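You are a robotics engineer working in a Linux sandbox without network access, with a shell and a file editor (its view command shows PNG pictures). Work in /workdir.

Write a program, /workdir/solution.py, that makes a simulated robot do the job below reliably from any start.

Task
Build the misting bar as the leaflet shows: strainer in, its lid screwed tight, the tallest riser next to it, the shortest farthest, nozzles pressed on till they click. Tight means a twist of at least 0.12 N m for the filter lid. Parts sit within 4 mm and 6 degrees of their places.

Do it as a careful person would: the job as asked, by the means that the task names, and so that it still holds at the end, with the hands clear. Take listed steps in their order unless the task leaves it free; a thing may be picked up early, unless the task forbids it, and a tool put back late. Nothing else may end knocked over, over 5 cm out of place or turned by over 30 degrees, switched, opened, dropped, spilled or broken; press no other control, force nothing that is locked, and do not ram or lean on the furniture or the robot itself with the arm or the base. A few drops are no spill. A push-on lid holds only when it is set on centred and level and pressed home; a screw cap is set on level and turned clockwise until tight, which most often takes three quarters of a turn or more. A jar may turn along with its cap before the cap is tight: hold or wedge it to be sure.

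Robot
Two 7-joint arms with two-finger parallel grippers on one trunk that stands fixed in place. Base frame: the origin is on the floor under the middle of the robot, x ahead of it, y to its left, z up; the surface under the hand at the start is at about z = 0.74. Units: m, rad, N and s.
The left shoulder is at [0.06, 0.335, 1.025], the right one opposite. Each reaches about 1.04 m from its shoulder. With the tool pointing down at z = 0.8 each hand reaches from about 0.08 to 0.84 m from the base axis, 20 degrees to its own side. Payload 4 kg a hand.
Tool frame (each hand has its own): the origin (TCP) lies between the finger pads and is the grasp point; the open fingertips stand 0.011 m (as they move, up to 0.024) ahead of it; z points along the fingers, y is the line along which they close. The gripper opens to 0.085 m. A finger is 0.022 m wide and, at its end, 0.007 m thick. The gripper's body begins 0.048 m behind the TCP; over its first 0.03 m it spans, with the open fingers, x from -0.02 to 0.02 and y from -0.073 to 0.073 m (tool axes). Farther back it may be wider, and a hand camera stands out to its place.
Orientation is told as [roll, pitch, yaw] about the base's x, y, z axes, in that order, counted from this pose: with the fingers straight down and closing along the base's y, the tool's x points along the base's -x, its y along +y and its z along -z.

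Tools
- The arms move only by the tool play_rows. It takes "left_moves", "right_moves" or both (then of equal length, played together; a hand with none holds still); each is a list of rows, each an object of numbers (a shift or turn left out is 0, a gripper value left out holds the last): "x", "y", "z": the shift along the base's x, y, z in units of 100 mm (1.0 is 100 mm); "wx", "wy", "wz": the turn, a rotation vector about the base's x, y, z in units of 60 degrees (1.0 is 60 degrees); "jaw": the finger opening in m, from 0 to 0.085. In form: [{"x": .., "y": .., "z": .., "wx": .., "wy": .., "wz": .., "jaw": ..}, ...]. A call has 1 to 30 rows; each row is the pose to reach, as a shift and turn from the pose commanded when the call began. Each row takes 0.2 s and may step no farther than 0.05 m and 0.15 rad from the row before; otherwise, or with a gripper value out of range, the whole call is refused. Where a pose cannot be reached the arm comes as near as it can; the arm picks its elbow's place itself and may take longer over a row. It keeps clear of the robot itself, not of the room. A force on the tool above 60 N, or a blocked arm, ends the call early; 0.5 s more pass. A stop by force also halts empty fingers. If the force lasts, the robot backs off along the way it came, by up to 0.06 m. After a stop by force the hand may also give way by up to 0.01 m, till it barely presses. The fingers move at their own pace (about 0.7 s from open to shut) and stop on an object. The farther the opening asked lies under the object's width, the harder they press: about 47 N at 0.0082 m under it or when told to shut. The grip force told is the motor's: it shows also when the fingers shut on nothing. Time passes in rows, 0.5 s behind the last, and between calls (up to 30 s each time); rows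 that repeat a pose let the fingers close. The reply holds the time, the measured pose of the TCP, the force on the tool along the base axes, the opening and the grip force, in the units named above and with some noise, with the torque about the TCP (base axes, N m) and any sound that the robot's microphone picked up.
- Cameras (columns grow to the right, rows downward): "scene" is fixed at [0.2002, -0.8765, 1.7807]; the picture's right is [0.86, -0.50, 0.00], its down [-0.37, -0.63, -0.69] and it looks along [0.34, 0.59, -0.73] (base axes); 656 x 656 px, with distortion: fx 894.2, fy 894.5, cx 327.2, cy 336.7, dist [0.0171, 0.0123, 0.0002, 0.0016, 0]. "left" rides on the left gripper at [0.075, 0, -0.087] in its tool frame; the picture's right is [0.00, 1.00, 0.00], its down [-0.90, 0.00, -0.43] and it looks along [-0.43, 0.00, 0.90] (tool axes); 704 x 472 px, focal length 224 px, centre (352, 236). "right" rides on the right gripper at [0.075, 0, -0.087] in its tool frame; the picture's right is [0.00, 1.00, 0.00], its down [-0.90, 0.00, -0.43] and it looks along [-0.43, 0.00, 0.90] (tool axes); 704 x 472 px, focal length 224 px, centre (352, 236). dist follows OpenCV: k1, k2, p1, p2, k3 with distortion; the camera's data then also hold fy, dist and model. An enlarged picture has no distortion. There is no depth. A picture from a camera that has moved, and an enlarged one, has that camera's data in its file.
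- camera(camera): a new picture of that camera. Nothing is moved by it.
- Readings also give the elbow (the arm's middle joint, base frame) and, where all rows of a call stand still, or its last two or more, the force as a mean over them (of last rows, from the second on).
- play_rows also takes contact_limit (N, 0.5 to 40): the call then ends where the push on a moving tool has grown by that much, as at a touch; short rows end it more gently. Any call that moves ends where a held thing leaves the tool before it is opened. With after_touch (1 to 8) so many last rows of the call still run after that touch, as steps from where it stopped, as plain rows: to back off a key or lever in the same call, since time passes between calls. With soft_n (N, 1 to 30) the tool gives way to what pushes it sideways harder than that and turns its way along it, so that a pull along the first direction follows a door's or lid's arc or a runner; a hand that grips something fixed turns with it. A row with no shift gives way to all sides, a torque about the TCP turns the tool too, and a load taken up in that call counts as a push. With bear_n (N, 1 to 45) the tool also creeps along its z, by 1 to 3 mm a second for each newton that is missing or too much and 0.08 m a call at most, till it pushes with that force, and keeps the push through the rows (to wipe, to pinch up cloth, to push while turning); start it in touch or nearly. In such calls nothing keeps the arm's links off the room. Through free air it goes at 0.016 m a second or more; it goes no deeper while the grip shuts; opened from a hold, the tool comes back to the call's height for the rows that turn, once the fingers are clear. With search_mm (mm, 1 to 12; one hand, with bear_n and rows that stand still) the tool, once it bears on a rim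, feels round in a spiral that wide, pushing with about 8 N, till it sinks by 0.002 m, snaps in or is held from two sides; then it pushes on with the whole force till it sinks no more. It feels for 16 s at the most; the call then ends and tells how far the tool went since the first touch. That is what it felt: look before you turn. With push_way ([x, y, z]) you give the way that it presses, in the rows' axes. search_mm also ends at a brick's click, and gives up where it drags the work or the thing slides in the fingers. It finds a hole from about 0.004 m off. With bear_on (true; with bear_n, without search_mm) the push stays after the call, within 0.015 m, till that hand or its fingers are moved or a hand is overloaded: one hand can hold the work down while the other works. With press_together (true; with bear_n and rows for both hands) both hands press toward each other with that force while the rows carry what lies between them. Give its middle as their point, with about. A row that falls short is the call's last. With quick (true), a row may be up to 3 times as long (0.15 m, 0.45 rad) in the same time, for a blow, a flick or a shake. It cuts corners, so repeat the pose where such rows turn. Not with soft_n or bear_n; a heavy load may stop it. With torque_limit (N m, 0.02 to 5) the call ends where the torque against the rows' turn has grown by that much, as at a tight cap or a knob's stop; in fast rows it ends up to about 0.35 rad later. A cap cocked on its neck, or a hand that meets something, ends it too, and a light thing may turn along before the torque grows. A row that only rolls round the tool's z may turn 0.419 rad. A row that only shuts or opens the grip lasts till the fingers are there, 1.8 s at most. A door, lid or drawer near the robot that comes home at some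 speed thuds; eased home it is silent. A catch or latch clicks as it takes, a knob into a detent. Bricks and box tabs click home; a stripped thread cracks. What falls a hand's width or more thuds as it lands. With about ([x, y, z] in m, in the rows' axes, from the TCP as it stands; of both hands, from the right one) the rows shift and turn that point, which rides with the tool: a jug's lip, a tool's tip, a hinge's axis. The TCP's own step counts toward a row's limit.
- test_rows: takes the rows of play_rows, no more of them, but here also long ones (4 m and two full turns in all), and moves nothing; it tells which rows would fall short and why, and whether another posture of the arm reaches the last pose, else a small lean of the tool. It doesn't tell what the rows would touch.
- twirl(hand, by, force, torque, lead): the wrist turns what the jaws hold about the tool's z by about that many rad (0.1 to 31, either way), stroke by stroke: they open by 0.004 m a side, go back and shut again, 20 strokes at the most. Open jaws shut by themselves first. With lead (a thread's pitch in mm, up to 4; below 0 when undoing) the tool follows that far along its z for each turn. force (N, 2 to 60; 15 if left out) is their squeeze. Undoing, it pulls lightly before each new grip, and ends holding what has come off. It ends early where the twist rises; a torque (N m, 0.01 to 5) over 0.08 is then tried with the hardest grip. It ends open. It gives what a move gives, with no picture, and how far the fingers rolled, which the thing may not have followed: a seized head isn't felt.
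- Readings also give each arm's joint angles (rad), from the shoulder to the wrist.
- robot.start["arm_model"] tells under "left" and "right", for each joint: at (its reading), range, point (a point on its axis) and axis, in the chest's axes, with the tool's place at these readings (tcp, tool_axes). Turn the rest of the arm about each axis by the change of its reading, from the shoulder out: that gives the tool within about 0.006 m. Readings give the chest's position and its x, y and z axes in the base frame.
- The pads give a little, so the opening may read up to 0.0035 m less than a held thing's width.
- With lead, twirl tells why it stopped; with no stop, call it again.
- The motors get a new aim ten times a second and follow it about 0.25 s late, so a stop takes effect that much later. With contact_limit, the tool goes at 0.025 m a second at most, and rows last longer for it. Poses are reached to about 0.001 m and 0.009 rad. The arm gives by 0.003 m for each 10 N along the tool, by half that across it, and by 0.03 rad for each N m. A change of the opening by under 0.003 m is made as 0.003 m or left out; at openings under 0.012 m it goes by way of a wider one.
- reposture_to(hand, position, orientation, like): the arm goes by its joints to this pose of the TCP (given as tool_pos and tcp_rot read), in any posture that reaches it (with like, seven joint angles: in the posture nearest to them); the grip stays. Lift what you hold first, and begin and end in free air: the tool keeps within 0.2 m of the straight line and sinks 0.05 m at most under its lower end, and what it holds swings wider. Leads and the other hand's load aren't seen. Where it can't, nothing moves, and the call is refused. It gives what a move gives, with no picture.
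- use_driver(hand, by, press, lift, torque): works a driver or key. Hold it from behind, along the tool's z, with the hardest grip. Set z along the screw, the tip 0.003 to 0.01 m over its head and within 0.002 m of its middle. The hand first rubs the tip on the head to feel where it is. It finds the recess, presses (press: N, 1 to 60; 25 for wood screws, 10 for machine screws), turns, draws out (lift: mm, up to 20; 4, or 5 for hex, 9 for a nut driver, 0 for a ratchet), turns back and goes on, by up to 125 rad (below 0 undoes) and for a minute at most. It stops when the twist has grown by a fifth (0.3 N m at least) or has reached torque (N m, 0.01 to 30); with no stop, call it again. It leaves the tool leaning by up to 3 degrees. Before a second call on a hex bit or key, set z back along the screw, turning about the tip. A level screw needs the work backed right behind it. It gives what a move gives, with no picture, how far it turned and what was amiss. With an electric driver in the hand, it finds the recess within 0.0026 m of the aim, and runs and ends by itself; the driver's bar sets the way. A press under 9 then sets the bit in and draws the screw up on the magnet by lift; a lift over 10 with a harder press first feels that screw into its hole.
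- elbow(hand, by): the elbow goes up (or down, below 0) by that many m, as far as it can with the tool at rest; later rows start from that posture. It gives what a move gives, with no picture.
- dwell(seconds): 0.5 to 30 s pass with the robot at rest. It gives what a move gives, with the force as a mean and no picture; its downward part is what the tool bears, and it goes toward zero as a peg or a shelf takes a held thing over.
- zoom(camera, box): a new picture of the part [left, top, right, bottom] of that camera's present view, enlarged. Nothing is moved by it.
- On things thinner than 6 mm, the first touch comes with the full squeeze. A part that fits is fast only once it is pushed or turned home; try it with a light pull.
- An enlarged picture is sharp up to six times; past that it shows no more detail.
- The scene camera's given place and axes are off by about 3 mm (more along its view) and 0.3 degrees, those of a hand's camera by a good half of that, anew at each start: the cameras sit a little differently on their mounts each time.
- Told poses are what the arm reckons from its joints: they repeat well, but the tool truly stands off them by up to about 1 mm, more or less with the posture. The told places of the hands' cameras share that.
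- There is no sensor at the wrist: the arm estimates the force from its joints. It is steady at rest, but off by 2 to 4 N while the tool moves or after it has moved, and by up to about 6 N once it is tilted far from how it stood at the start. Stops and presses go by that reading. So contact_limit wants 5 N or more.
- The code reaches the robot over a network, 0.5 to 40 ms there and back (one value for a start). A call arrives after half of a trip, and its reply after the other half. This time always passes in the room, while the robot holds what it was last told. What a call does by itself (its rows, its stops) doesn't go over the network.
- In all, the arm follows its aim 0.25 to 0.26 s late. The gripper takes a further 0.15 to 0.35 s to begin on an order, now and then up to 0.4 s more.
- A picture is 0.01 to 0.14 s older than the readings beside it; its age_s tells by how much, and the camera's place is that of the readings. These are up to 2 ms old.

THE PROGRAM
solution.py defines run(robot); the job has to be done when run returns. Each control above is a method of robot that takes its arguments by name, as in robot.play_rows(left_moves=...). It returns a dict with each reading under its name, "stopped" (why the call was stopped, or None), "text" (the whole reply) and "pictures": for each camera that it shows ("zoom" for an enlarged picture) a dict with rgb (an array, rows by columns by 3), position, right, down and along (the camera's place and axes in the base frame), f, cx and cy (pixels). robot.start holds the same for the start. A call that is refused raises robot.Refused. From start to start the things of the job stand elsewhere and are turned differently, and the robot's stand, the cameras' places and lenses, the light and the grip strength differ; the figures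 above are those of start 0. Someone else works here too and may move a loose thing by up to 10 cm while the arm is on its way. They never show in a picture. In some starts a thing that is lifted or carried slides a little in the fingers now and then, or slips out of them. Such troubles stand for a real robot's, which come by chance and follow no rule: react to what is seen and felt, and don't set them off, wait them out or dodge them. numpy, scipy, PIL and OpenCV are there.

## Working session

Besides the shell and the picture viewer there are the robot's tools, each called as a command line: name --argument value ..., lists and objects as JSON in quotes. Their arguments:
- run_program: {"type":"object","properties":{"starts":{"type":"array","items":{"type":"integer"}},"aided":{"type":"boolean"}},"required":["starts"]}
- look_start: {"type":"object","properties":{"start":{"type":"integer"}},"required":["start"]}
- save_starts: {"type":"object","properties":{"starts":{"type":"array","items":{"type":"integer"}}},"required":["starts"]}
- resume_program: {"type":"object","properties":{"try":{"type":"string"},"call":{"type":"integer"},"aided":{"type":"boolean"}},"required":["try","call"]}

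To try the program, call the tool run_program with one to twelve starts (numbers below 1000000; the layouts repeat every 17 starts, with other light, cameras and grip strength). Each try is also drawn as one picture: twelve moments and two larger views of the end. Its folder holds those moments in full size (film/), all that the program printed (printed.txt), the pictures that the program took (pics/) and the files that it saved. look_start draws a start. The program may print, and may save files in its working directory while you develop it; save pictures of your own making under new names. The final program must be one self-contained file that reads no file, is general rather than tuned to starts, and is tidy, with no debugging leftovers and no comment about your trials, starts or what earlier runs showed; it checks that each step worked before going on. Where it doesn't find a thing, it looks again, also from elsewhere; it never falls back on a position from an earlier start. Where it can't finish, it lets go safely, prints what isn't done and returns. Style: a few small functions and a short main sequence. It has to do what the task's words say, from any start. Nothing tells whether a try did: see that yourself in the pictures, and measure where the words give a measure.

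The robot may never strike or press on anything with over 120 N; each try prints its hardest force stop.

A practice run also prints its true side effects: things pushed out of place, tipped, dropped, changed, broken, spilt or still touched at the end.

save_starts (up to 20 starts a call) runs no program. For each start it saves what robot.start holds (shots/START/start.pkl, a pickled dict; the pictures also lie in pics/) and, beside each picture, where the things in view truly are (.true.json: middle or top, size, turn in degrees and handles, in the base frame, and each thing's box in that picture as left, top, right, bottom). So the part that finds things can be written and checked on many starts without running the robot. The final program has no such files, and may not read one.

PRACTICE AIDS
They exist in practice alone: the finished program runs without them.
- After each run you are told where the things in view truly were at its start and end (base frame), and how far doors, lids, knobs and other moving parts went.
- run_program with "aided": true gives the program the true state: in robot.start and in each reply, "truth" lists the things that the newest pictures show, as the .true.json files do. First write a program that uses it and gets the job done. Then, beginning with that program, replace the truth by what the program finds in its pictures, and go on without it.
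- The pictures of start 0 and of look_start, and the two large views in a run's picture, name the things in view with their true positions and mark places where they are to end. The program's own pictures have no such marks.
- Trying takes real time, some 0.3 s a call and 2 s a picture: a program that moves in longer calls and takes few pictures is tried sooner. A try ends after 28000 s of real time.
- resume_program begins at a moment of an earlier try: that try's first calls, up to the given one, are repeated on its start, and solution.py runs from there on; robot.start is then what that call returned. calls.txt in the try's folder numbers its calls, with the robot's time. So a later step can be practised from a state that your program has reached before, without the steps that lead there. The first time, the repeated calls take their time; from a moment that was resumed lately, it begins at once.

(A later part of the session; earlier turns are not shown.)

```bash
cd /workdir && cat src/b_vision.py src/c_scene.py
```

```text
# ---------------------------------------------------------------- pictures

def ramp(value, low, high):
    return np.clip((value - low) / (high - low), 0, 1)


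class Picture:
    def __init__(self, data, held=None):
        self.held = held
        self.rgb = data["rgb"].astype(np.float32)
        self.eye = np.array(data["position"])
        self.axes = np.array([data["right"], data["down"], data["along"]])
        self.f, self.centre = data["f"], np.array([data["cx"], data["cy"]])

    def project(self, points):
        local = (points - self.eye) @ self.axes.T
        return self.centre + self.f * local[..., :2] / np.maximum(local[..., 2:], MM)

    def pixel(self, point):
        """The width in metres that a pixel covers at this point."""
        return max((point - self.eye) @ self.axes[2], MM) / self.f

    def shows(self, points):
        """Which of the points lie within the picture and not behind a part in the hand."""
        where = self.project(points)
        inside = ((where > 3) & (where < np.array(self.rgb.shape[1::-1]) - 3)).all(-1)
        if self.held is None:
            return inside
        rays = points[:, None] + (self.eye - points[:, None]) * np.linspace(0, 1, 60)[:, None]
        return inside & (self.held.solid.distance(rays).min(1) > 1.5 * MM)

    def sample(self, image, points):
        """The image's values at a 2-d array of points, NaN outside it."""
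        where = (self.project(points) - 0.5).astype(np.float32)
        return cv2.remap(image, where, None, cv2.INTER_LINEAR, borderValue=(np.nan,) * 4)

    @cached_property
    def tone(self):
        return cv2.GaussianBlur(self.rgb, (0, 0), 1.0)

    @cached_property
    def colours(self):
        """For each colour that matters, how much every pixel looks like it, from 0 to 1."""
        total = self.rgb.sum(-1) + 10
        r, g, b = np.moveaxis(self.rgb, -1, 0) / total
        green, warm, light = 2 * g - r - b, r - b, total / 775
        plain, grey = ramp(green, 0.11, 0.06), ramp(abs(green), 0.1, 0.05) * ramp(abs(warm), 0.14, 0.06)
        blue, window = ramp(warm, -0.09, -0.16), np.ones((17, 17))
        thin_and_cool = cv2.morphologyEx(cv2.blur(-warm - green, (3, 3)), cv2.MORPH_TOPHAT, window)
        ground = cv2.morphologyEx(light, cv2.MORPH_CLOSE, window)
        dim_on_white = ramp(light / ground, 0.93, 0.85) * ramp(light / ground, 0.4, 0.55) * ramp(ground, 0.58, 0.71)
        return {"board": 1 - plain, "lid": ramp(green, 0.18, 0.25), "red": ramp(green, -0.05, -0.11), "blue": blue,
                "brass": ramp(warm, 0.18, 0.3), "grey": grey, "light": light * plain,
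                "rod": np.maximum(ramp(thin_and_cool, 0.03, 0.09) * (1 - blue), dim_on_white * grey)}


def outline(part, picture):
    """Points on the edges of a part that the picture can show, and the ways across these edges."""
    frame, corners = part.frame, part.shape.corners
    view = frame.local(picture.eye)
    rows = [(r, z, a, 0, 0, 1) for r, z in corners if r > 0 for a in around(int(16 + 2 * r / MM))]
    for (r1, z1), (r2, z2) in zip(corners, corners[1:]):
        if z2 - z1 < MM:
            continue
        slope = (r2 - r1) / (z2 - z1)
        cosine = (r1 + slope * (view[2] - z1)) / (np.hypot(*view[:2]) + 1e-9)
        if abs(cosine) < 1:
            rows += [(r1 + slope * (z - z1), z, np.arctan2(view[1], view[0]) + side * np.arccos(cosine), slope, 1, 0)
                     for z in np.arange(z1 + 0.6 * MM, z2, 1.5 * MM) for side in (-1, 1)]
    r, z, a, outward, upward, sideways = np.array(rows).T
    cos, sin = np.cos(a), np.sin(a)
    points = np.c_[r * cos, r * sin, z]
    tangents = np.c_[outward * cos - sideways * sin, outward * sin + sideways * cos, upward]
    sight = unit(view - points)
    rays = points[:, None] + sight[:, None] * np.geomspace(0.3 * MM, 0.15, 40)[:, None]
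    shown = (z > part.hidden) & ~part.shape.contains(rays).any(1)
    points, across = frame.place(points), unit(np.cross(tangents, sight)) @ frame.R.T
    shown &= picture.shows(points)
    return points[shown], across[shown]


def edge_offsets(picture, points, across, reach):
    """How far from each point the picture has its edge, and how clear that edge is."""
    offsets, step = np.linspace(-reach, reach, 21, retstep=True)
    tones = picture.sample(picture.tone, points[:, None] + across[:, None] * offsets[:, None])
    slope = np.nan_to_num(np.linalg.norm(tones[:, 2:] - tones[:, :-2], axis=-1))
    before, here, after = slope[:, :-2], slope[:, 1:-1], slope[:, 2:]
    peaks = here * ((here > before) & (here >= after)) * np.exp(-2 * (offsets[2:-2] / reach) ** 2)
    best = np.arange(len(points)), peaks.argmax(1)
    fine = 0.5 * (before - after)[best] / np.minimum((before - 2 * here + after)[best], -1e-6)
    span = min(2 * step / picture.pixel(points.mean(0)), 2.5)
    contrast = here[best] / span / np.sqrt(np.nan_to_num(tones[:, 10]).mean(-1) + 10)
    return offsets[2:-2][best[1]] + step * fine.clip(-1, 1), (peaks[best] > 0) * ramp(contrast, 0.1, 0.6)


def fit(guess, pictures, loose, reach):
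    """Moves a part till its outline lies on the pictures' edges, and scores the match from 0 to 1.

    `loose` tells how far off the guess may be in x, y, z and in lean; edges are sought within `reach` of it.
    """
    part, drift = guess, np.zeros(6)
    stiffness = np.diag(1 / np.array([*loose, loose[3], loose[3]]) ** 2)
    for stage in np.minimum(np.linspace(0, 1.3, 12), 1):
        normal, right, matches = stiffness.copy(), -stiffness @ drift, []
        for picture in pictures:
            pixel = picture.pixel(part.middle)
            width = reach ** (1 - stage) * (4 * pixel) ** stage
            points, across = outline(part, picture)
            if len(points) < 8:
                continue
            offset, clear = edge_offsets(picture, points, across, width)
            levers = np.c_[across, np.cross(points - part.middle, across)]
            weighted = levers.T * clear / (1 + (4 * offset / width) ** 2) * 3 / width ** 2
            normal += weighted @ levers
            right += weighted @ offset
            matches.extend(clear * np.exp(-(offset / max(1.5 * pixel, 0.3 * MM)) ** 2))
        step = np.linalg.solve(normal, right)
        drift += step
        part = part.turned(turn(step[3:]), part.middle).shifted(step[:3])
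    return replace(part, score=sum(matches) / (len(matches) + 10))


def slide_to_colours(guesses, picture, reach=20):
    """Shifts each guess across the picture to where its colours match best, and scores that."""
    shape = guesses[0].shape
    cell = shape.radius / 20 / picture.pixel(guesses[0].middle)
    corners = np.vstack([picture.project(g.surface()) for g in guesses])
    origin, size = corners.min(0), (np.ptp(corners, axis=0) / cell).astype(int) + 2
    grid = np.float32(origin + cell * np.mgrid[-reach:size[0] + reach, -reach:size[1] + reach].T - 0.5)
    seen = [weight * (cv2.remap(picture.colours[colour], grid, None, cv2.INTER_LINEAR, borderValue=0.35) - 0.4)
            for colour, _, _, weight in shape.bands]
    for guess in guesses:
        canvas, level = np.full(size[::-1], -1, np.int16), guess.frame.local(picture.eye)[2] / MM
        for k in np.argsort([-abs((low + high) / 2 - level) for _, low, high, _ in shape.bands]):
            points = (picture.project(guess.surface(*np.array(shape.bands[k][1:3]) * MM)) - origin) / cell
            cv2.fillConvexPoly(canvas, cv2.convexHull(np.round(points).astype(np.int32)), int(k))
        gain = sum(cv2.matchTemplate(view, np.float32(canvas == k), cv2.TM_CCORR) for k, view in enumerate(seen))
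        _, best, _, at = cv2.minMaxLoc(gain)
        shift = (np.array(at) - reach) * cell * picture.pixel(guess.middle) @ picture.axes[:2]
        yield replace(guess.shifted(shift), score=best / 1000)


def slide_to_edges(guesses, picture, reach):
    """Shifts each guess across the picture to the few places where its outline covers edges best, and scores that."""
    step = max(picture.pixel(guesses[0].middle), reach / 30, 0.4 * MM)
    ticks = np.arange(-int(reach / step), int(reach / step) + 1) * step
    shifts = ticks[:, None, None] * picture.axes[0] + ticks[:, None] * picture.axes[1]
    for guess in guesses:
        points, across = outline(guess, picture)
        if len(points) < 8:
            continue
        cells = np.round(picture.project(points) * picture.pixel(guess.middle) / (1.5 * step))
        _, distinct = np.unique(cells, axis=0, return_index=True)
        one, other = (picture.sample(picture.tone, shifts.reshape(-1, 1, 3) + (points + side * across)[distinct])
                      for side in (-step, step))
        contrast = np.nan_to_num(np.linalg.norm(one - other, axis=-1) / np.sqrt(one + other + 20).mean(-1))
        score = np.float32((np.sqrt(ramp(contrast, 0.1, 1.5)) - 0.55).sum(1) / 150).reshape(shifts.shape[:2])
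        peaks = np.argwhere(score == cv2.dilate(score, np.ones((3, 3))))
        for peak in sorted(map(tuple, peaks), key=lambda cell: -score[cell])[:3]:
            yield replace(guess.shifted(shifts[peak]), score=score[peak])


def locate(guesses, picture, loose, trust=0.05, reach=0.012):
    """The best fit that can be made from the guesses. The first is the likeliest and has a head start, `trust`."""
    if guesses[0].shape.bands and guesses[0].hidden < 0:
        rough, doubt = list(slide_to_colours(guesses, picture)), max(guesses[0].shape.radius / 4, 3.5 * MM)
    else:
        rough, doubt = [replace(guesses[0], score=-1), *slide_to_edges(guesses, picture, reach)], 1.5 * MM
    chosen, least = rough[:1], max(part.score for part in rough) - 0.15
    for part in sorted(rough, key=lambda p: -p.score):
        if part.score > least and all(angle(part.axis, other.axis) > 0.3 or
                                      np.linalg.norm(part.middle - other.middle) > 0.7 * doubt for other in chosen):
            chosen.append(part)
    fits = [fit(part, [picture], loose, doubt) for part in chosen[:7]]
    return max(fits, key=lambda part: part.score + trust * (part is fits[0]))


CELL = 2 * MM
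GRID = np.stack(np.meshgrid(np.arange(0.14, 1.0, CELL), np.arange(-0.75, 0.75, CELL), indexing="ij"), -1)


def match(pictures, colour, z, inside, outside, yaws=(0,), where=True, apart=0.02):
    """Yields (score, pose), best first, where on the level z a pattern has the colour and its surround has not.

    Both are lists of rectangles: x, y, half width in x, half width in y.
    """
    points = np.dstack([GRID, np.full(GRID.shape[:2], z)])
    view = np.fmax.reduce([p.sample(p.colours[colour], points) for p in pictures])
    where, view = where & np.isfinite(view), np.nan_to_num(view)
    cells = int(max(np.hypot(abs(x) + u, abs(y) + v) for x, y, u, v in outside) / CELL)
    offsets = np.moveaxis(np.mgrid[-cells:cells + 1, -cells:cells + 1], 0, -1) * CELL
    best, best_yaw = np.full(view.shape, -np.inf), np.zeros(view.shape)
    for yaw in yaws:
        local = offsets @ turn(yaw * Z)[:2, :2]
        inner, outer = (np.max([ramp((box[2:] - abs(local - box[:2])).min(-1), -CELL / 2, CELL / 2)
                                for box in boxes], 0) for boxes in (inside, outside))
        outer *= 1 - inner
        score = cv2.filter2D(view, -1, inner / inner.sum() - outer / outer.sum())
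        best_yaw[score > best] = yaw
        best = np.maximum(best, score)
    best[~where] = -np.inf
    while True:
        cell = np.unravel_index(best.argmax(), best.shape)
        yield best[cell], Pose(points[cell], turn(best_yaw[cell] * Z))
        best[np.linalg.norm(GRID - GRID[cell], axis=-1) < apart] = -np.inf


# ---------------------------------------------------------------- the bench

FOUND, SURE = 0.45, 0.58                    # the score a fit needs; SURE where no colour backs it up
UPRIGHT = (0.02, 0.02, 2 * MM, 0.005)       # how loosely a guess is held, see fit
STANDING = (0.02, 0.02, 5 * MM, 0.003)
RESTING = (0.02, 0.02, 5 * MM, 0.3)
FREE = (0.02, 0.02, 0.02, 0.2)
AXES = [turn(a * Z) @ turn(tilt * Y) @ Z for tilt in np.linspace(0, np.pi, 9)
        for a in around(max(1, round(24 * np.sin(tilt))))]
YAWS = np.radians(np.arange(-20, 21))


def yaw_of(pose):
    return np.arctan2(pose.R[1, 0], pose.R[0, 0])


def grid_in(frame):
    """The cells of GRID as x and y in a level frame."""
    return np.moveaxis((GRID - frame.p[:2]) @ frame.R[:2, :2], -1, 0)


def swayed(part):
    """Guesses for a part that stands loosely in a hole and may lean in it."""
    ways = [0.012 * turn(a * Z) @ X for a in around(8)]
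    return [replace(part, foot=part.foot + way / 6, axis=unit(part.middle - part.foot + way * 5 / 6)) for way in ways]


def leaning(shape, middle, axis, sight):
    """Guesses for a rod that lies as it seems, or leans along the line of sight; a list for each way round."""
    axes = [unit(turn(yaw * Z) @ axis + tilt * unit(sight))
            for tilt in (0, 0.15, -0.15, 0.3, -0.3, 0.55, -0.55) for yaw in (0, 0.03, -0.03)]
    rises = [sight / sight[2] * (abs(a[2]) - abs(axis[2])) * shape.length / 2 for a in axes]
    return [[Part(shape, middle + rise - way * a * shape.length / 2, way * a) for a, rise in zip(axes, rises)]
            for way in (1, -1)]


def likeliest(parts):
    return max(parts, key=lambda part: part.score)


def socketed(shape, foot):
    return Part(shape, foot, Z, hidden=shape.length - shape.crown)


class Bench:
    """What is known about the things on the table."""

    def __init__(self, pictures):
        score, self.board = next(match(pictures, "board", BOARD_Z, [(0, 0, 0.128, 0.328)], [(0, 0, 0.15, 0.35)], YAWS))
        if score < 0.4:
            raise Trouble("the board is not in sight")
        x, y = grid_in(self.board)
        self.on_board = (abs(x) < 0.1) & (abs(y) < 0.3)
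        _, self.rack = max((next(match([picture], "light", RACK_Z, [(0, 0, 0.095, 0.02)], [(0, 0, 0.103, 0.028)],
                                       [yaw_of(self.board)], self.on_board)) for picture in pictures),
                           key=lambda found: found[0])
        _, self.leaflet = next(match(pictures, "light", TABLE_Z, [(0.005, 0, 0.005, 0.21)], [(0, 0, 0.01, 0.225)],
                                     YAWS, (abs(x - 0.2) < 0.07) & (abs(y) < 0.25)))
        x, y = grid_in(self.leaflet)
        self.on_table = ((x < 0.005) | (abs(y) > 0.21 + x)) & (abs(GRID[..., 1] - self.board.p[1]) < 0.69)
        self.manifold = self.board
        self.find_manifold(pictures)
        self.manifold = max((self.manifold, self.manifold @ Pose(0 * Z, turn(np.pi * Z))), key=lambda way: sum(
            np.nansum(p.sample(p.colours["brass"], way.place(np.linspace([[0, 0.125, 0.02]], [[0, 0.15, 0.02]]))))
            for p in pictures))
        self.holes = [self.rack.place([x, 0, -0.024]) for x in (-0.06, 0, 0.06)]
        self.loose, self.failed_grasps = [], []
        self.released = {}      # where a part of each shape has last left the hand
        self.filled = set()     # the seats that have their parts
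        self.screwed = 0.0      # how far the lid has been screwed down

    def find_manifold(self, pictures):
        """Finds the two bright strips of the manifold's plate."""
        strips, surround = ([(side * x, 0, u, v) for side in (-1, 1)]
                            for x, u, v in ((0.035, 0.01, 0.1515), (0.045, 0.02, 0.165)))
        score, plate = next(match(pictures, "light", BOARD_Z + 2 * MM, strips, surround,
                                  yaw_of(self.manifold) + 1.5 * YAWS, self.on_board))
        if score > 0.35:
            self.manifold = plate

    def socket(self, y):
        return self.manifold.place([0, y, SOCKET_Z - self.manifold.p[2]])

    def host(self, seat):
        return socketed(seat.host, self.socket(seat.y))

    def seated(self, seat, host=None):
        depth = seat.depth + self.screwed * (seat is LID_SEAT)
        return Part(seat.shape, (host or self.host(seat)).at(seat.rim - depth), Z)

    def built(self):
        return [self.seated(seat) for seat in SEATS if seat in self.filled]

    def solids(self, without=()):
        """Everything that a hand can run into."""
        leaning = self.leaflet @ Pose(0 * Z, turn(0.45 * Y))
        fixed = [block(self.board, (-0.7, -1.5, -0.2), (0.7, 1.5, TABLE_Z - BOARD_Z)),
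                 block(self.board, (-0.129, -0.329, -0.1), (0.129, 0.329, 0)),
                 block(self.rack, (-0.095, -0.02, -0.1), (0.095, 0.02, 0)),
                 block(leaning, (0, -0.213, -0.05), (0.2, 0.213, 0.3)),
                 block(self.manifold, (-0.045, -0.152, -0.1), (0.045, 0.152, 0.001)),
                 block(self.manifold, (-0.018, -0.152, -0.1), (0.018, 0.152, 0.038)),
                 Solid(Pose(self.socket(BOWL_Y), self.manifold.R), (0.025, 0.023))]
        parts = [socketed(BOWL, self.socket(BOWL_Y))] + [socketed(PORT, self.socket(y)) for y in PORT_YS]
        return fixed + [part.solid for part in parts + self.built() + self.loose if part not in without]

    def floor(self, points):
        """The height of the board or the table at these points."""
        return np.where((abs(self.board.local(points)[..., :2]) < [0.126, 0.326]).all(-1), BOARD_Z, TABLE_Z)

    def perch(self, eye, spot):
        """The height of the rack's or the lid's top, if something seen in line with the spot has to lie on it."""
        tops = [block(self.rack, (-0.092, -0.017, -MM), (0.092, 0.017, MM))]
        if LID_SEAT in self.filled:
            tops.append(Solid(Pose(self.seated(LID_SEAT).at(LID.length), self.rack.R), (0.022, MM)))
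        return max((top.frame.p[2] for top in tops
                    if top.distance(spot + (spot - eye) * (top.frame.p - spot)[2] / (spot - eye)[2]) < 0), default=0)

    def settle(self, part, eye):
        """Puts a part level and on what is under it, where that is within the doubt of one look."""
        flat = np.ptp(self.floor(part.surface())) == 0
        for axis in (Z, unit(part.axis * [1, 1, 0])):
            if angle(part.axis, axis) < (0.25 if flat and part.shape.bands else 0.08):
                part = part.turned(turn(swing(part.axis, axis)), part.middle)
        sight, points = part.middle - eye, part.surface()
        gap = (points[:, 2] - self.floor(points).clip(self.perch(eye, part.middle) * bool(part.shape.bands))).min()
        return part.shifted(sight * gap / -sight[2]) if gap < 0.08 * -sight[2] else part

    def resting(self, shape, eye, spot, axis):
        """A guess: the part rests with this axis, its telling colour in line with the spot."""
        part, sight = Part(shape, spot - np.mean(shape.bands[0][1:3]) * MM * axis, axis), spot - eye
        for _ in range(2):
            under = max(self.floor(part.middle), self.perch(eye, spot))
            part = part.shifted(sight * (part.surface()[:, 2].min() - under) / -sight[2])
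        return part

    def look_at(self, arm, shape, spot, earlier=None):
        """Works out how a coloured part lies whose telling colour shows at the spot.

        Seen end on, its lean is hard to tell: it is taken to stand, or to lie as it did, unless that clearly fails.
        """
        guesses = [self.resting(shape, arm.eye, spot, axis) for axis in AXES]
        picture, likely = arm.zoom(guesses), earlier or guesses[0]
        expected = locate([likely], picture, STANDING if likely.axis[2] > 0.7 else RESTING)
        other = locate(guesses, picture, RESTING)
        doubt = 0.22 if earlier and expected.score > FOUND else 0.1
        return self.settle(other if other.score > expected.score + doubt else expected, arm.eye)

    def look_again(self, arm, part):
        """Finds a loose part anew, near where it was."""
        if part.shape.bands:
            return self.look_at(arm, part.shape, part.at(np.mean(part.shape.bands[0][1:3]) * MM), part)
        if part.hidden > 0:
            return locate([part], arm.zoom([part]), UPRIGHT)
        return self.look_at_rod(arm, part.shape, part.middle, part.axis)

    def look_at_rod(self, arm, shape, middle, axis):
        ways = leaning(shape, middle, axis, middle - arm.eye)
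        picture = arm.zoom(ways[0])
        return self.settle(likeliest(locate(guesses, picture, RESTING, 0, 0.024) for guesses in ways), arm.eye)

    def sits(self, arm, seat, host=None):
        """Whether the part is to be seen in its seat."""
        home = self.seated(seat, host)
        if seat.host in (BOWL, PORT):
            home = socketed(seat.shape, home.foot)
        picture = arm.zoom([home])
        part = locate([home], picture, (0.02, 0.02, 4 * MM, 0.03))
        inside = (part.surface(part.hidden) + part.middle) / 2
        coloured = all(np.nan_to_num(picture.sample(picture.colours[band[0]], inside[None])).mean() > 0.3
                       for band in seat.shape.bands[:1])
        return coloured and part.score > FOUND and np.linalg.norm(part.middle - home.middle) < 0.018

    def spots(self, picture, matches, known):
        """The first few matches, but not those that a known part accounts for."""
        for _, spot in takewhile(lambda found: found[0] > 0.25, islice(matches, 8)):
            if clearance(np.linspace(spot.p, picture.eye, 200), [part.solid for part in known]) > 4 * MM:
                yield spot

    def find_coloured(self, arm, picture, shape):
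        size = 0.9 * shape.radius
        matches = match([picture], shape.bands[0][0], 0.77, [(0, 0, size, size)], [(0, 0, 2 * size, 2 * size)],
                        where=self.on_table, apart=2 * size)
        for spot in self.spots(picture, matches, [part for part in self.built() if part.shape is shape]):
            yield self.look_at(arm, shape, spot.p)

    def find_standing(self, arm, shapes, foot):
        guesses = [socketed(shape, foot) for shape in shapes]
        picture = arm.zoom(guesses)
        for spread in [[guess] for guess in guesses], map(swayed, guesses):
            part = likeliest(locate(some, picture, UPRIGHT, reach=7 * MM) for some in spread)
            if part.score > SURE:
                return [part]
        return []

    def find_fallen(self, arm, picture, shape):
        """Yields what may be a riser outside the rack: standing where it left the hand, lying or leaning."""
        if shape in self.released:
            feet = [self.released[shape] * [1, 1, 0] + [x, y, 0] for x, y in product(np.arange(-3, 4) * 0.015, repeat=2)]
            guesses = [Part(shape, foot + self.floor(foot) * Z, Z) for foot in feet]
            rough = locate(guesses, arm.zoom(guesses), UPRIGHT, 0, 0.01)
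            part = locate([rough], arm.zoom([rough]), UPRIGHT)
            yield replace(socketed(shape, part.foot), score=part.score)
        half = shape.length / 2
        matches = match([picture], "rod", 0.754, [(0, 0, half, 0.007)], [(0, 0, half + 0.01, 0.016)],
                        around(72)[:36], self.on_table, apart=0.04)
        for spot in self.spots(picture, matches, [part for part in self.loose + self.built() if part.shape in RISERS]):
            sight = spot.p - picture.eye
            middle = spot.p + sight * (spot.p[2] - self.floor(spot.p) - shape.radius) / -sight[2]
            yield self.look_at_rod(arm, shape, middle, spot.R[:, 0])

    def survey(self, arm, wanted, strict=True):
        """Finds the manifold and the loose parts in the arm's present view. `wanted` lists the shapes to expect.

        Standing risers are told apart only from close by; those far off are left as they are known.
        """
        def close(point):
            return np.linalg.norm((point - arm.eye)[:2]) < 0.25

        picture, risers = arm.look(), [shape for shape in RISERS if shape in wanted]
        self.find_manifold([picture])
        self.loose = [part for part in self.loose if part.hidden > 0 and not close(part.foot)]
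        self.note((part for foot in self.holes if risers and close(foot)
                   for part in self.find_standing(arm, risers, foot)), wanted)
        for shape in dict.fromkeys(wanted):
            if shape.bands:
                self.note(self.find_coloured(arm, picture, shape), wanted)
            elif shape is wanted[0] and not self.having(shape):
                need = SURE + 0.1 * strict
                self.note((part for part in self.find_fallen(arm, picture, shape) if part.score > need), wanted)

    def note(self, parts, wanted):
        for part in sorted(parts, key=lambda p: -p.score):
            if (part.score > FOUND and len(self.having(part.shape)) < wanted.count(part.shape)
                    and clearance(part.middle, [other.solid for other in self.loose]) > 0):
                self.loose.append(part)

    def having(self, shape):
        return [part for part in self.loose if part.shape is shape]
```

```bash
cd /workdir && cat src/e_plan.py; cat dev/hook.py; cat dev/dropC.py; cat dev/lg.sh
```

```text
# ---------------------------------------------------------------- planning

BITE = 6 * MM       # the fingertips reach this far past the middle of a grip, twice as far across a thick part
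STANDOFF = 0.06     # the hand waits this far back from a grip
HOVER = 0.035       # and holds a part this high over its seat
CHOICES = 16        # so many of the best options are tested for reach
SLANTS = {0: 0, 12: 0.1, 25: 0.1, -25: 0.6, 75: 0.2, 83: 0.05, 90: 0, 97: 0.2, 105: 0.8}     # degrees: cost


@dataclass(frozen=True, eq=False)
class Grasp:
    part: Part
    pose: Pose
    width: float
    opening: float


def best_first(options, full_cost):
    """Yields the options, given as (least cost, option), by that cost plus the one that is slow to work out."""
    heap = [(cost, False, index, option) for index, (cost, option) in enumerate(options) if cost < np.inf]
    heapq.heapify(heap)
    while heap:
        cost, complete, index, option = heapq.heappop(heap)
        if complete:
            yield cost, option
        elif (more := full_cost(option)) < np.inf:
            heapq.heappush(heap, (cost + more, True, index, option))


def crowding(poses, gap, solids, margin=MM):
    """A cost for how close the hand comes to the solids in these poses; infinite within the margin."""
    points = np.vstack([pose.place(hand_points(round(gap / MM))) for pose in poses])
    gaps = np.array([solid.distance(points).min() for solid in solids])
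    return np.inf if gaps.min() < margin else (2 * ramp(gaps, 0.007, 0) ** 2).sum()


def route(arm, goal, solids, then=()):
    """The lowest clear path to the goal, if the arm can follow it and then go on through the further poses."""
    start, points = arm.pose, hand_points(round(arm.reading("finger_gap") / MM))
    if arm.held:
        points = np.vstack([points, arm.held.surface(), np.linspace(arm.held.foot, arm.held.at(arm.held.shape.length))])
    room = min(0.02, clearance(start.place(points), solids) - MM, clearance(goal.place(points), solids) - MM)
    farther = max(start, goal, key=lambda pose: pose.p[0])
    for aside, far_way in product((0, 0.2 * arm.sign)[:1 + (farther.p[0] > 0.7)], (False, True)):
        for level in np.arange(min(start.p[2], goal.p[2]), 1.15, 0.025):
            over_start, over_goal = (arm.within_reach(pose + [0, aside * (pose is farther), max(level - pose.p[2], 0)])
                                     for pose in (start, goal))
            path = glide(start, over_start) + glide(over_start, over_goal, 0.02, far_way) + glide(over_goal, goal)
            if all(clearance(pose.place(points), solids) >= room for pose in path[::-1]):
                if arm.can_follow(path + list(then)):
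                    return path
                break
    return None


def grip_pose(point, x, z, part):
    bite = min(BITE * (2 - abs(z @ part.axis)), part.shape.radius - 2.5 * MM)
    return Pose(point + z * (bite - fingertip(2 * part.shape.radius)), np.c_[x, np.cross(z, x), z])


def side_grip(part, height, slant, roll):
    """A grip across the part. At slant 0 the fingers point down its axis, at 90 its top is on the camera's side."""
    across, slant = part.frame.R @ turn(roll * Z) @ X, np.radians(slant)
    return grip_pose(part.at(height), np.sin(slant) * part.axis + np.cos(slant) * across,
                     np.sin(slant) * across - np.cos(slant) * part.axis, part)


def upright_over(held, foot, heading):
    """The tool pose that holds the part upright with its foot here, the hand heading this way."""
    level = Pose(0 * Z, turn(swing(held.axis, Z)))
    rotation = turn((heading - heading_of(level)) * Z) @ level.R
    return Pose(foot - rotation @ held.foot, rotation)


def heading_of(pose):
    """The way that a level hand points; for an upright one, the side that its camera is on."""
    return np.arctan2(pose.R[0, 1], -pose.R[1, 1])


def rank_seatings(arm, held, seat, bench, solids):
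    """The ways to seat a held part, best first, each as the poses of a first look, over the host and in it."""
    options = []
    for heading in around(36):
        over = upright_over(held, bench.host(seat).at(seat.rim) + HOVER * Z, heading)
        for aside in ([-0.08, 0.1, 0], [-0.08, -0.1, 0]) if is_level(over) else ([-0.065, 0, 0],):
            poses = [over + turn(heading * Z) @ aside, over, over + (4 * MM - HOVER - seat.depth) * Z]
            options.append((max(map(arm.strain, poses)), poses))

    def crowded(poses):
        first, over, home = poses
        level = [first] + glide(first, over)
        if clearance(np.vstack([pose.place(held.surface()) for pose in level]), solids) < 8 * MM:
            return np.inf
        return crowding(level + [home], 2 * held.shape.radius + 0.01, solids)

    return best_first(options, crowded)


def seating_grips(arm, part, seat, bench):
    """Yields (cost, tool pose) for the grips from which the part can go straight to its seat."""
    solids = bench.solids(without=[part])
    level = np.arctan2(*(part.frame.R[2, 1::-1] * -1))
    for (rank, height), (slant, cost) in product(enumerate(part.shape.grips), SLANTS.items()):
        poses = [side_grip(part, height, slant, level + roll) for roll in around(60)]
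        poses = [pose for pose in poses if pose.R[2, 2] < -0.6]
        if poses and (slant < 45 or height < 0.06):     # a level hand that grips high up hides the seat
            placing, _ = next(rank_seatings(arm, part.moved(poses[0].inverse()), seat, bench, solids), (np.inf, None))
            yield from ((cost + 0.3 * rank + placing, pose) for pose in poses)


def shifting_grips(part):
    """Yields (cost, tool pose) for grips that are good enough to put a part down elsewhere, on its side if need be."""
    heading = np.arctan2(part.axis[1], part.axis[0])
    for yaw, pitch, tilt in product(heading + around(24), (0, 0.12, -0.12, 0.75, -0.75), (0, 0.1, -0.1)):
        x, y, z = (turn(yaw * Z) @ turn(pitch * Y) @ turn(tilt * X) @ DOWNWARD).T
        cost = 3 * abs(np.sin(2 * angle(y, part.axis))) + abs(pitch) + 2 * abs(tilt)
        if z @ part.axis < 0.8:
            for aside in (0, 3.5, -3.5, 6.5, -6.5):
                yield cost + (aside / 9) ** 2, grip_pose(part.middle + aside * MM * x, x, z, part)


def grasp_waypoints(grasp):
    return [backed(grasp.pose, STANDOFF), grasp.pose, grasp.pose + 0.035 * Z]


def plan_grasp(arm, bench, grips, margin):
    """The best of the grips, given as {part: [(cost, tool pose)]}, that the arm can get to, and the path there."""
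    options = []
    for part, poses in grips.items():
        surface = part.surface()
        for cost, pose in poses:
            width = 2 * abs(pose.local(surface)[:, 1]).max()
            cost += sum(2 for failed in bench.failed_grasps if near(failed, pose, 0.015, 0.3))
            cost += max(map(arm.strain, grasp_waypoints(Grasp(part, pose, width, width))))
            options += [(cost + extra, Grasp(part, pose, width, width + play))
                        for play, extra in ((0.016, 0), (0.01, 0.3), (0.007, 0.8)) if width + play < 0.085]
    others = {part: bench.solids(without=[part]) for part in grips}

    def crowded(grasp):
        approach = [backed(grasp.pose, distance) for distance in (0, 0.02, 0.04)]
        return (crowding(approach, grasp.opening, others[grasp.part], margin)
                + crowding([grasp.pose], 0.085, [grasp.part.solid]))

    for _, grasp in islice(best_first(options, crowded), CHOICES):
        goal, *then = grasp_waypoints(grasp)
        if path := route(arm, goal, bench.solids(), then):
            return grasp, path
    return None, None




# ======== dev hooks
import time as _t, traceback as _tb, sys as _sys
from PIL import Image as _I
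np.set_printoptions(precision=1, suppress=True, linewidth=220)
_S = {'n': 0, 'job': None, 'truth': None}
_LOG = open('log.txt', 'w'); _CASES = []
def _log(*a):
    j = _S['job']; print(f"[{j.left.readings['clock'] if j and hasattr(j,'left') else 0:6.1f}]", *a, file=_LOG, flush=True)
def _mm(v): return (np.asarray(v) * 1e3).round(1)
def _ov(part, pics, tag):
    ims = []
    for p in pics:
        im = p.rgb.astype(np.uint8).copy(); u = p.project(outline(part, p)[0])
        for a in u: cv2.circle(im, (int(a[0]), int(a[1])), 1, (255, 255, 0), -1)
        u = p.project(part.surface(part.hidden)); c = (u.min(0) + u.max(0)) / 2; h = int(np.clip((u.max(0) - u.min(0)).max() * .75, 30, 400))
        ims.append(cv2.resize(cv2.getRectSubPix(im, (2 * h, 2 * h), (float(np.clip(c[0], 0, 703)), float(np.clip(c[1], 0, 471)))), (240, 240), interpolation=cv2.INTER_AREA))
    im = np.hstack(ims); _S['n'] += 1
    cv2.putText(im, f"{_S['n']} {tag} {part.score:.2f}", (2, 14), 0, .5, (255, 255, 255), 1, cv2.LINE_AA)
    _I.fromarray(im).save(f"f{_S['n']:03d}_{tag}.jpg", quality=85)
def _vs(part):
    T = [t for t in _S['truth'] or [] if part.shape.name in t['name']]
    if not T: return ''
    mid = part.at(part.shape.length / 2); t = min(T, key=lambda t: np.linalg.norm(t['centre'] - mid))
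    return f"err {_mm(mid - t['centre'])} tilt {t['tilt']}"
def _wrapfit(name):
    f = globals()[name]
    def g(a, pics, *r, **k):
        out = f(a, pics, *r, **k); pics = pics if isinstance(pics, list) else [pics]; _S['last'] = pics; who = _sys._getframe(1).f_code.co_name
        if name == 'locate': _CASES.append(dict(who=who, t=_S['job'].left.readings['clock'], guesses=[(x.shape.name, x.foot, x.axis, x.hidden) for x in a], r=r, k=k, pics=[(p.f, p.centre, p.eye) for p in pics], truth=_S['truth'], out=(out.foot, out.axis, out.score), n=_S['n'] + 1))
        n = 1
        while who in ('<genexpr>', 'likeliest'): n += 1; who = _sys._getframe(n).f_code.co_name
        if who == 'look_at_rod': who = 'rod'
        if who == 'sits':
            if out.score > _S.get('best', (Part(0, 0, 0, score=-1),))[0].score: _S['best'] = out, pics
        elif who not in ('locate', '<listcomp>', 'look_at') and (who not in ('find_standing', 'rod') or out.score > .5):
            _ov(out, pics, who[:11]); _log(f"   fit#{_S['n']} {who} {out.shape.name} {out.score:.2f} foot {_mm(out.foot)} tilt {np.degrees(angle(out.axis, Z)):.1f}", _vs(out))
        return out
    globals()[name] = g
_wrapfit('locate'); _wrapfit('fit')
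def _wrap(cls, name, show=None):
    f = getattr(cls, name)
    def g(self, *a, **k):
        if cls is Job: _S['job'] = self
        t0 = _t.process_time()
        if cls is Job and name not in ('go_high', 'measure_held', 'take', 'present', 'lower'): _log(name, *[getattr(x, 'name', getattr(x, 'side', '')) for x in a])
        out = f(self, *a, **k)
        try:
            if show: show(self, a, out)
        except Exception: _log('HOOK', _tb.format_exc()[-300:])
        return out
    setattr(cls, name, g)
def _st(arm): return f"{arm.side} p {_mm(arm.pose.p)} q {' '.join('%.2f' % v for v in arm.reading('joint angles'))} F {arm.reading('wrist_force')} gap {_mm(arm.reading('finger_gap'))} gf {arm.reading('grasp_force')} elb {_mm(arm.reading('elbow')).round()}"
for _n in ('install', 'tighten', 'set_down', 'press', 'search', 'inspect', 'look_round'): _wrap(Job, _n)
_wrap(Job, 'take', lambda s, a, o: _log('  took', o, _st(a[0]), 'opening', _mm(a[1].opening), 'tool tilt %.0f' % np.degrees(angle(a[1].pose.R[:, 2], -Z)), 'beta %.0f' % np.degrees(np.arctan2(a[1].pose.R[:, 0] @ a[1].part.axis, -a[1].pose.R[:, 2] @ a[1].part.axis))))
_wrap(Job, 'present', lambda s, a, o: _log('  presented heading %.0f' % np.degrees(o[0]), _st(a[0])))
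_wrap(Bench, 'sits', lambda s, a, o: (_log('  sits', a[1].name, o, '%.2f' % _S['best'][0].score, _mm(_S['best'][0].foot), _vs(_S['best'][0])), _ov(*_S['best'], 'sits'), _S.pop('best')))
def _looked(s, a, o): _ov(o, _S['last'], 'look_at'); _log(f"   fit#{_S['n']} look_at {o.shape.name} {o.score:.2f} foot {_mm(o.foot)} tilt {np.degrees(angle(o.axis, Z)):.1f}", _vs(o))
_wrap(Bench, 'look_at', _looked)
def _followed(s, a, o):
    e = s.reading('elbow')
    if e[1] > .52 or e[2] < 1.05 or e[1] < -.72: _log('  elbow', _st(s))
_wrap(Arm, 'act', _followed)
_wrap(Arm, 'feel', lambda s, a, o: _sys._getframe(2).f_code.co_name != 'lower' and _log('  feel short', _mm(o), 'lat', _mm(s.pose.p - a[0].p)[:2], 'F', s.reading('wrist_force'), 'stop' if s.readings['stopped'] else ''))
_pd = Arm.push_down
def _push(s, f, far):
    _S['curve'] = []; z = s.pose.p[2]; _pd(s, f, far)
    if f > 4: _log('  pushed', _mm(s.pose.p), 'F', s.reading('wrist_force'), 'from', s.unloaded, 'click', s.clicked, ' '.join('%.1f/%.0f' % ((z - a) * 1e3, b - s.unloaded) for a, b in _S['curve']))
Arm.push_down = _push
_wrap(Arm, 'play', lambda s, a, o: _S.setdefault('curve', []).append((s.pose.p[2], s.reading('wrist_force')[2])))
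_wrap(Job, 'lower', lambda s, a, o: _log('  lowered depth', _mm(o), 'lat', _mm(a[0].load.foot - a[2])[:2], 'F', a[0].reading('wrist_force'), 'k %.3f' % a[0].range_factor))
def _acted(s, a, o):
    r = s.readings
    if a[0] == 'elbow': return _log('  lifted elbow', _st(s))
    if a[0] != 'play_rows' or (o and 'as much as was asked' not in o) or r.pop('heard', None): _log('  act', a[0], o, _st(s), r.get('fingers rolled') if a[0] == 'twirl' else '', str(r['text'].split('heard')[1][:30]) if 'heard' in r['text'] else '')
_wrap(Arm, 'act', _acted)
def _tested(s, a, o):
    if not o: _log('  unreachable', s.side, _mm(a[0][-1].p), _S.get('text', '')[-150:])
_wrap(Arm, 'can_follow', _tested)
class _R:
    def __init__(s, r): s.r = r; s.Refused = r.Refused; s.start = r.start
    def __getattr__(s, n):
        def g(**k):
            o = getattr(s.r, n)(**k)
            if n in ('camera', 'zoom') and o.get('truth'): _S['truth'] = o['truth']
            if n == 'test_rows': _S['text'] = o['text']
            return o
        return g
_print = print
def print(*a, **k):
    if 'file' not in k: _log('>>', *a)
    _print(*a, **k)
_run = run
def run(robot):
    try: _run(_R(robot))
    except Exception: _log(_tb.format_exc()); raise
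    finally:
        import pickle; pickle.dump(_CASES, open('cases.pkl', 'wb'))
    _log('cpu', _t.process_time())
_TODO = [NOZZLE] * 3
SEATS[:] = SEATS[2:]

import random as _rnd
_follow = Arm.follow
def _dropping(self, path):
    if self.held and self.held.shape in _TODO and _sys._getframe(1).f_code.co_name == 'travel' and any(f.name == 'present' for f in _tb.extract_stack()) and (self.held.shape is not NOZZLE or _rnd.random() < .6):
        _TODO.remove(self.held.shape); k = _rnd.randrange(0, max(len(path) - 1, 1))
        if k > 2: _follow(self, path[:k - 2]); path = path[k - 2:]; k = 2
        rows = self.rows(path[:k + 3])
        for r in rows[self.side + '_moves'][k:]: r['jaw'] = float(self.reading('finger_gap') + .02)
        self.act('play_rows', **rows); self.aim = None; self.robot.dwell(seconds=2)
        raise Trouble(f'DROPPED {self.held.shape.name} at {_mm(self.load.middle).round()}')
    return _follow(self, path)
Arm.follow = _dropping
# usage: lg.sh run from to  -> condensed log
awk -v a=$2 -v b=$3 '{t=substr($0,2,6)+0; if (t>=a && t<=b) print}' /workdir/runs/$1/log.txt | grep -v "find_standing\|\] search" | sed 's/  */ /g; s/\[ /[/g; s/ \]/]/g' | cut -c1-${4:-190}
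```

```bash
cd /workdir && for s in 8 11 16; do echo == $s; grep -n ">>" runs/037_start$s/log.txt | cut -c1-140 | head -24; done; ls runs/037_start8 | head -20; tail -30 runs/037_start8/printed.txt | cut -c1-200
```

```text
== 8
78:[ 177.2] >> Trying again: the right arm stopped: stopped in row 5 (right hand): the held thing left the tool; the commanded pose is now t
99:[ 242.3] >> Trying again: the right arm stopped: stopped in row 16 (right hand): the held thing left the tool; the commanded pose is now 
118:[ 315.7] >> Trying again: DROPPED nozzle at [ 632. -146. 1029.]
142:[ 412.5] >> Trying again: DROPPED nozzle at [ 529. -204.  919.]
156:[ 460.0] >> Trying again: DROPPED nozzle at [ 528. -189.  851.]
172:[ 532.7] >> Trying again: the nozzle cannot be made out in the hand
234:[ 810.2] >> Trying again: no nozzle is in sight
241:[ 851.9] >> Trying again: no nozzle is in sight
248:[ 896.8] >> Trying again: no nozzle is in sight
257:[ 956.4] >> Trying again: no nozzle is in sight
264:[1001.1] >> Trying again: no nozzle is in sight
271:[1045.5] >> Trying again: no nozzle is in sight
278:[1088.9] >> Trying again: no nozzle is in sight
285:[1135.7] >> Trying again: no nozzle is in sight
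290:[1145.6] >> Giving up: 8 tries have failed
291:[1150.0] >> Not done: nozzle on the short riser
== 11
76:[ 163.8] >> Trying again: the right arm stopped: stopped in row 10 (right hand): the held thing left the tool; the commanded pose is now 
93:[ 206.0] >> Trying again: DROPPED nozzle at [ 575. -267. 1006.]
110:[ 252.8] >> Trying again: the right arm stopped: stopped in row 20 (right hand): the held thing left the tool; the commanded pose is now
127:[ 298.5] >> Trying again: DROPPED nozzle at [ 611. -384.  927.]
165:[ 448.2] >> Trying again: the nozzle is no longer where it was
191:[ 556.9] >> Trying again: no nozzle is in sight
198:[ 596.9] >> Trying again: no nozzle is in sight
205:[ 640.7] >> Trying again: no nozzle is in sight
214:[ 699.5] >> Trying again: no nozzle is in sight
221:[ 743.4] >> Trying again: no nozzle is in sight
228:[ 787.1] >> Trying again: no nozzle is in sight
235:[ 830.6] >> Trying again: no nozzle is in sight
242:[ 877.2] >> Trying again: no nozzle is in sight
247:[ 887.0] >> Giving up: 8 tries have failed
248:[ 891.2] >> Not done: nozzle on the short riser
== 16
102:[ 301.1] >> Trying again: DROPPED nozzle at [ 706. -179.  949.]
125:[ 392.4] >> Trying again: DROPPED nozzle at [ 506. -207.  821.]
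141:[ 436.1] >> Trying again: DROPPED nozzle at [ 560. -259. 1035.]
176:[ 599.6] >> Trying again: no nozzle is in sight
183:[ 640.2] >> Trying again: no nozzle is in sight
191:[ 690.2] >> Trying again: no nozzle is in sight
199:[ 744.2] >> Trying again: no nozzle is in sight
206:[ 788.8] >> Trying again: no nozzle is in sight
213:[ 835.0] >> Trying again: no nozzle is in sight
220:[ 879.2] >> Trying again: no nozzle is in sight
227:[ 926.7] >> Trying again: no nozzle is in sight
232:[ 936.7] >> Giving up: 8 tries have failed
233:[ 941.2] >> Not done: nozzle on the short riser
calls.txt
cases.pkl
f001_find_standi.jpg
f002_find_standi.jpg
f003_find_standi.jpg
f004_look_at.jpg
f005_look_at.jpg
f006_look_at.jpg
f007_find_standi.jpg
f008_find_standi.jpg
f009_find_standi.jpg
f010_look_at.jpg
f011_look_at.jpg
f012_look_at.jpg
f013_look_again.jpg
f014_measure_hel.jpg
f015_insert.jpg
f016_insert.jpg
f017_measure_hel.jpg
f018_sits.jpg
Trying again: the right arm stopped: stopped in row 5 (right hand): the held thing left the tool; the commanded pose is now the measured one
Trying again: the right arm stopped: stopped in row 16 (right hand): the held thing left the tool; the commanded pose is now the measured one
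Trying again: DROPPED nozzle at [ 632. -146. 1029.]
Trying again: DROPPED nozzle at [ 529. -204.  919.]
Trying again: DROPPED nozzle at [ 528. -189.  851.]
Trying again: the nozzle cannot be made out in the hand
Trying again: no nozzle is in sight
Trying again: no nozzle is in sight
Trying again: no nozzle is in sight
Trying again: no nozzle is in sight
Trying again: no nozzle is in sight
Trying again: no nozzle is in sight
Trying again: no nozzle is in sight
Trying again: no nozzle is in sight
Giving up: 8 tries have failed
Not done: nozzle on the short riser
```

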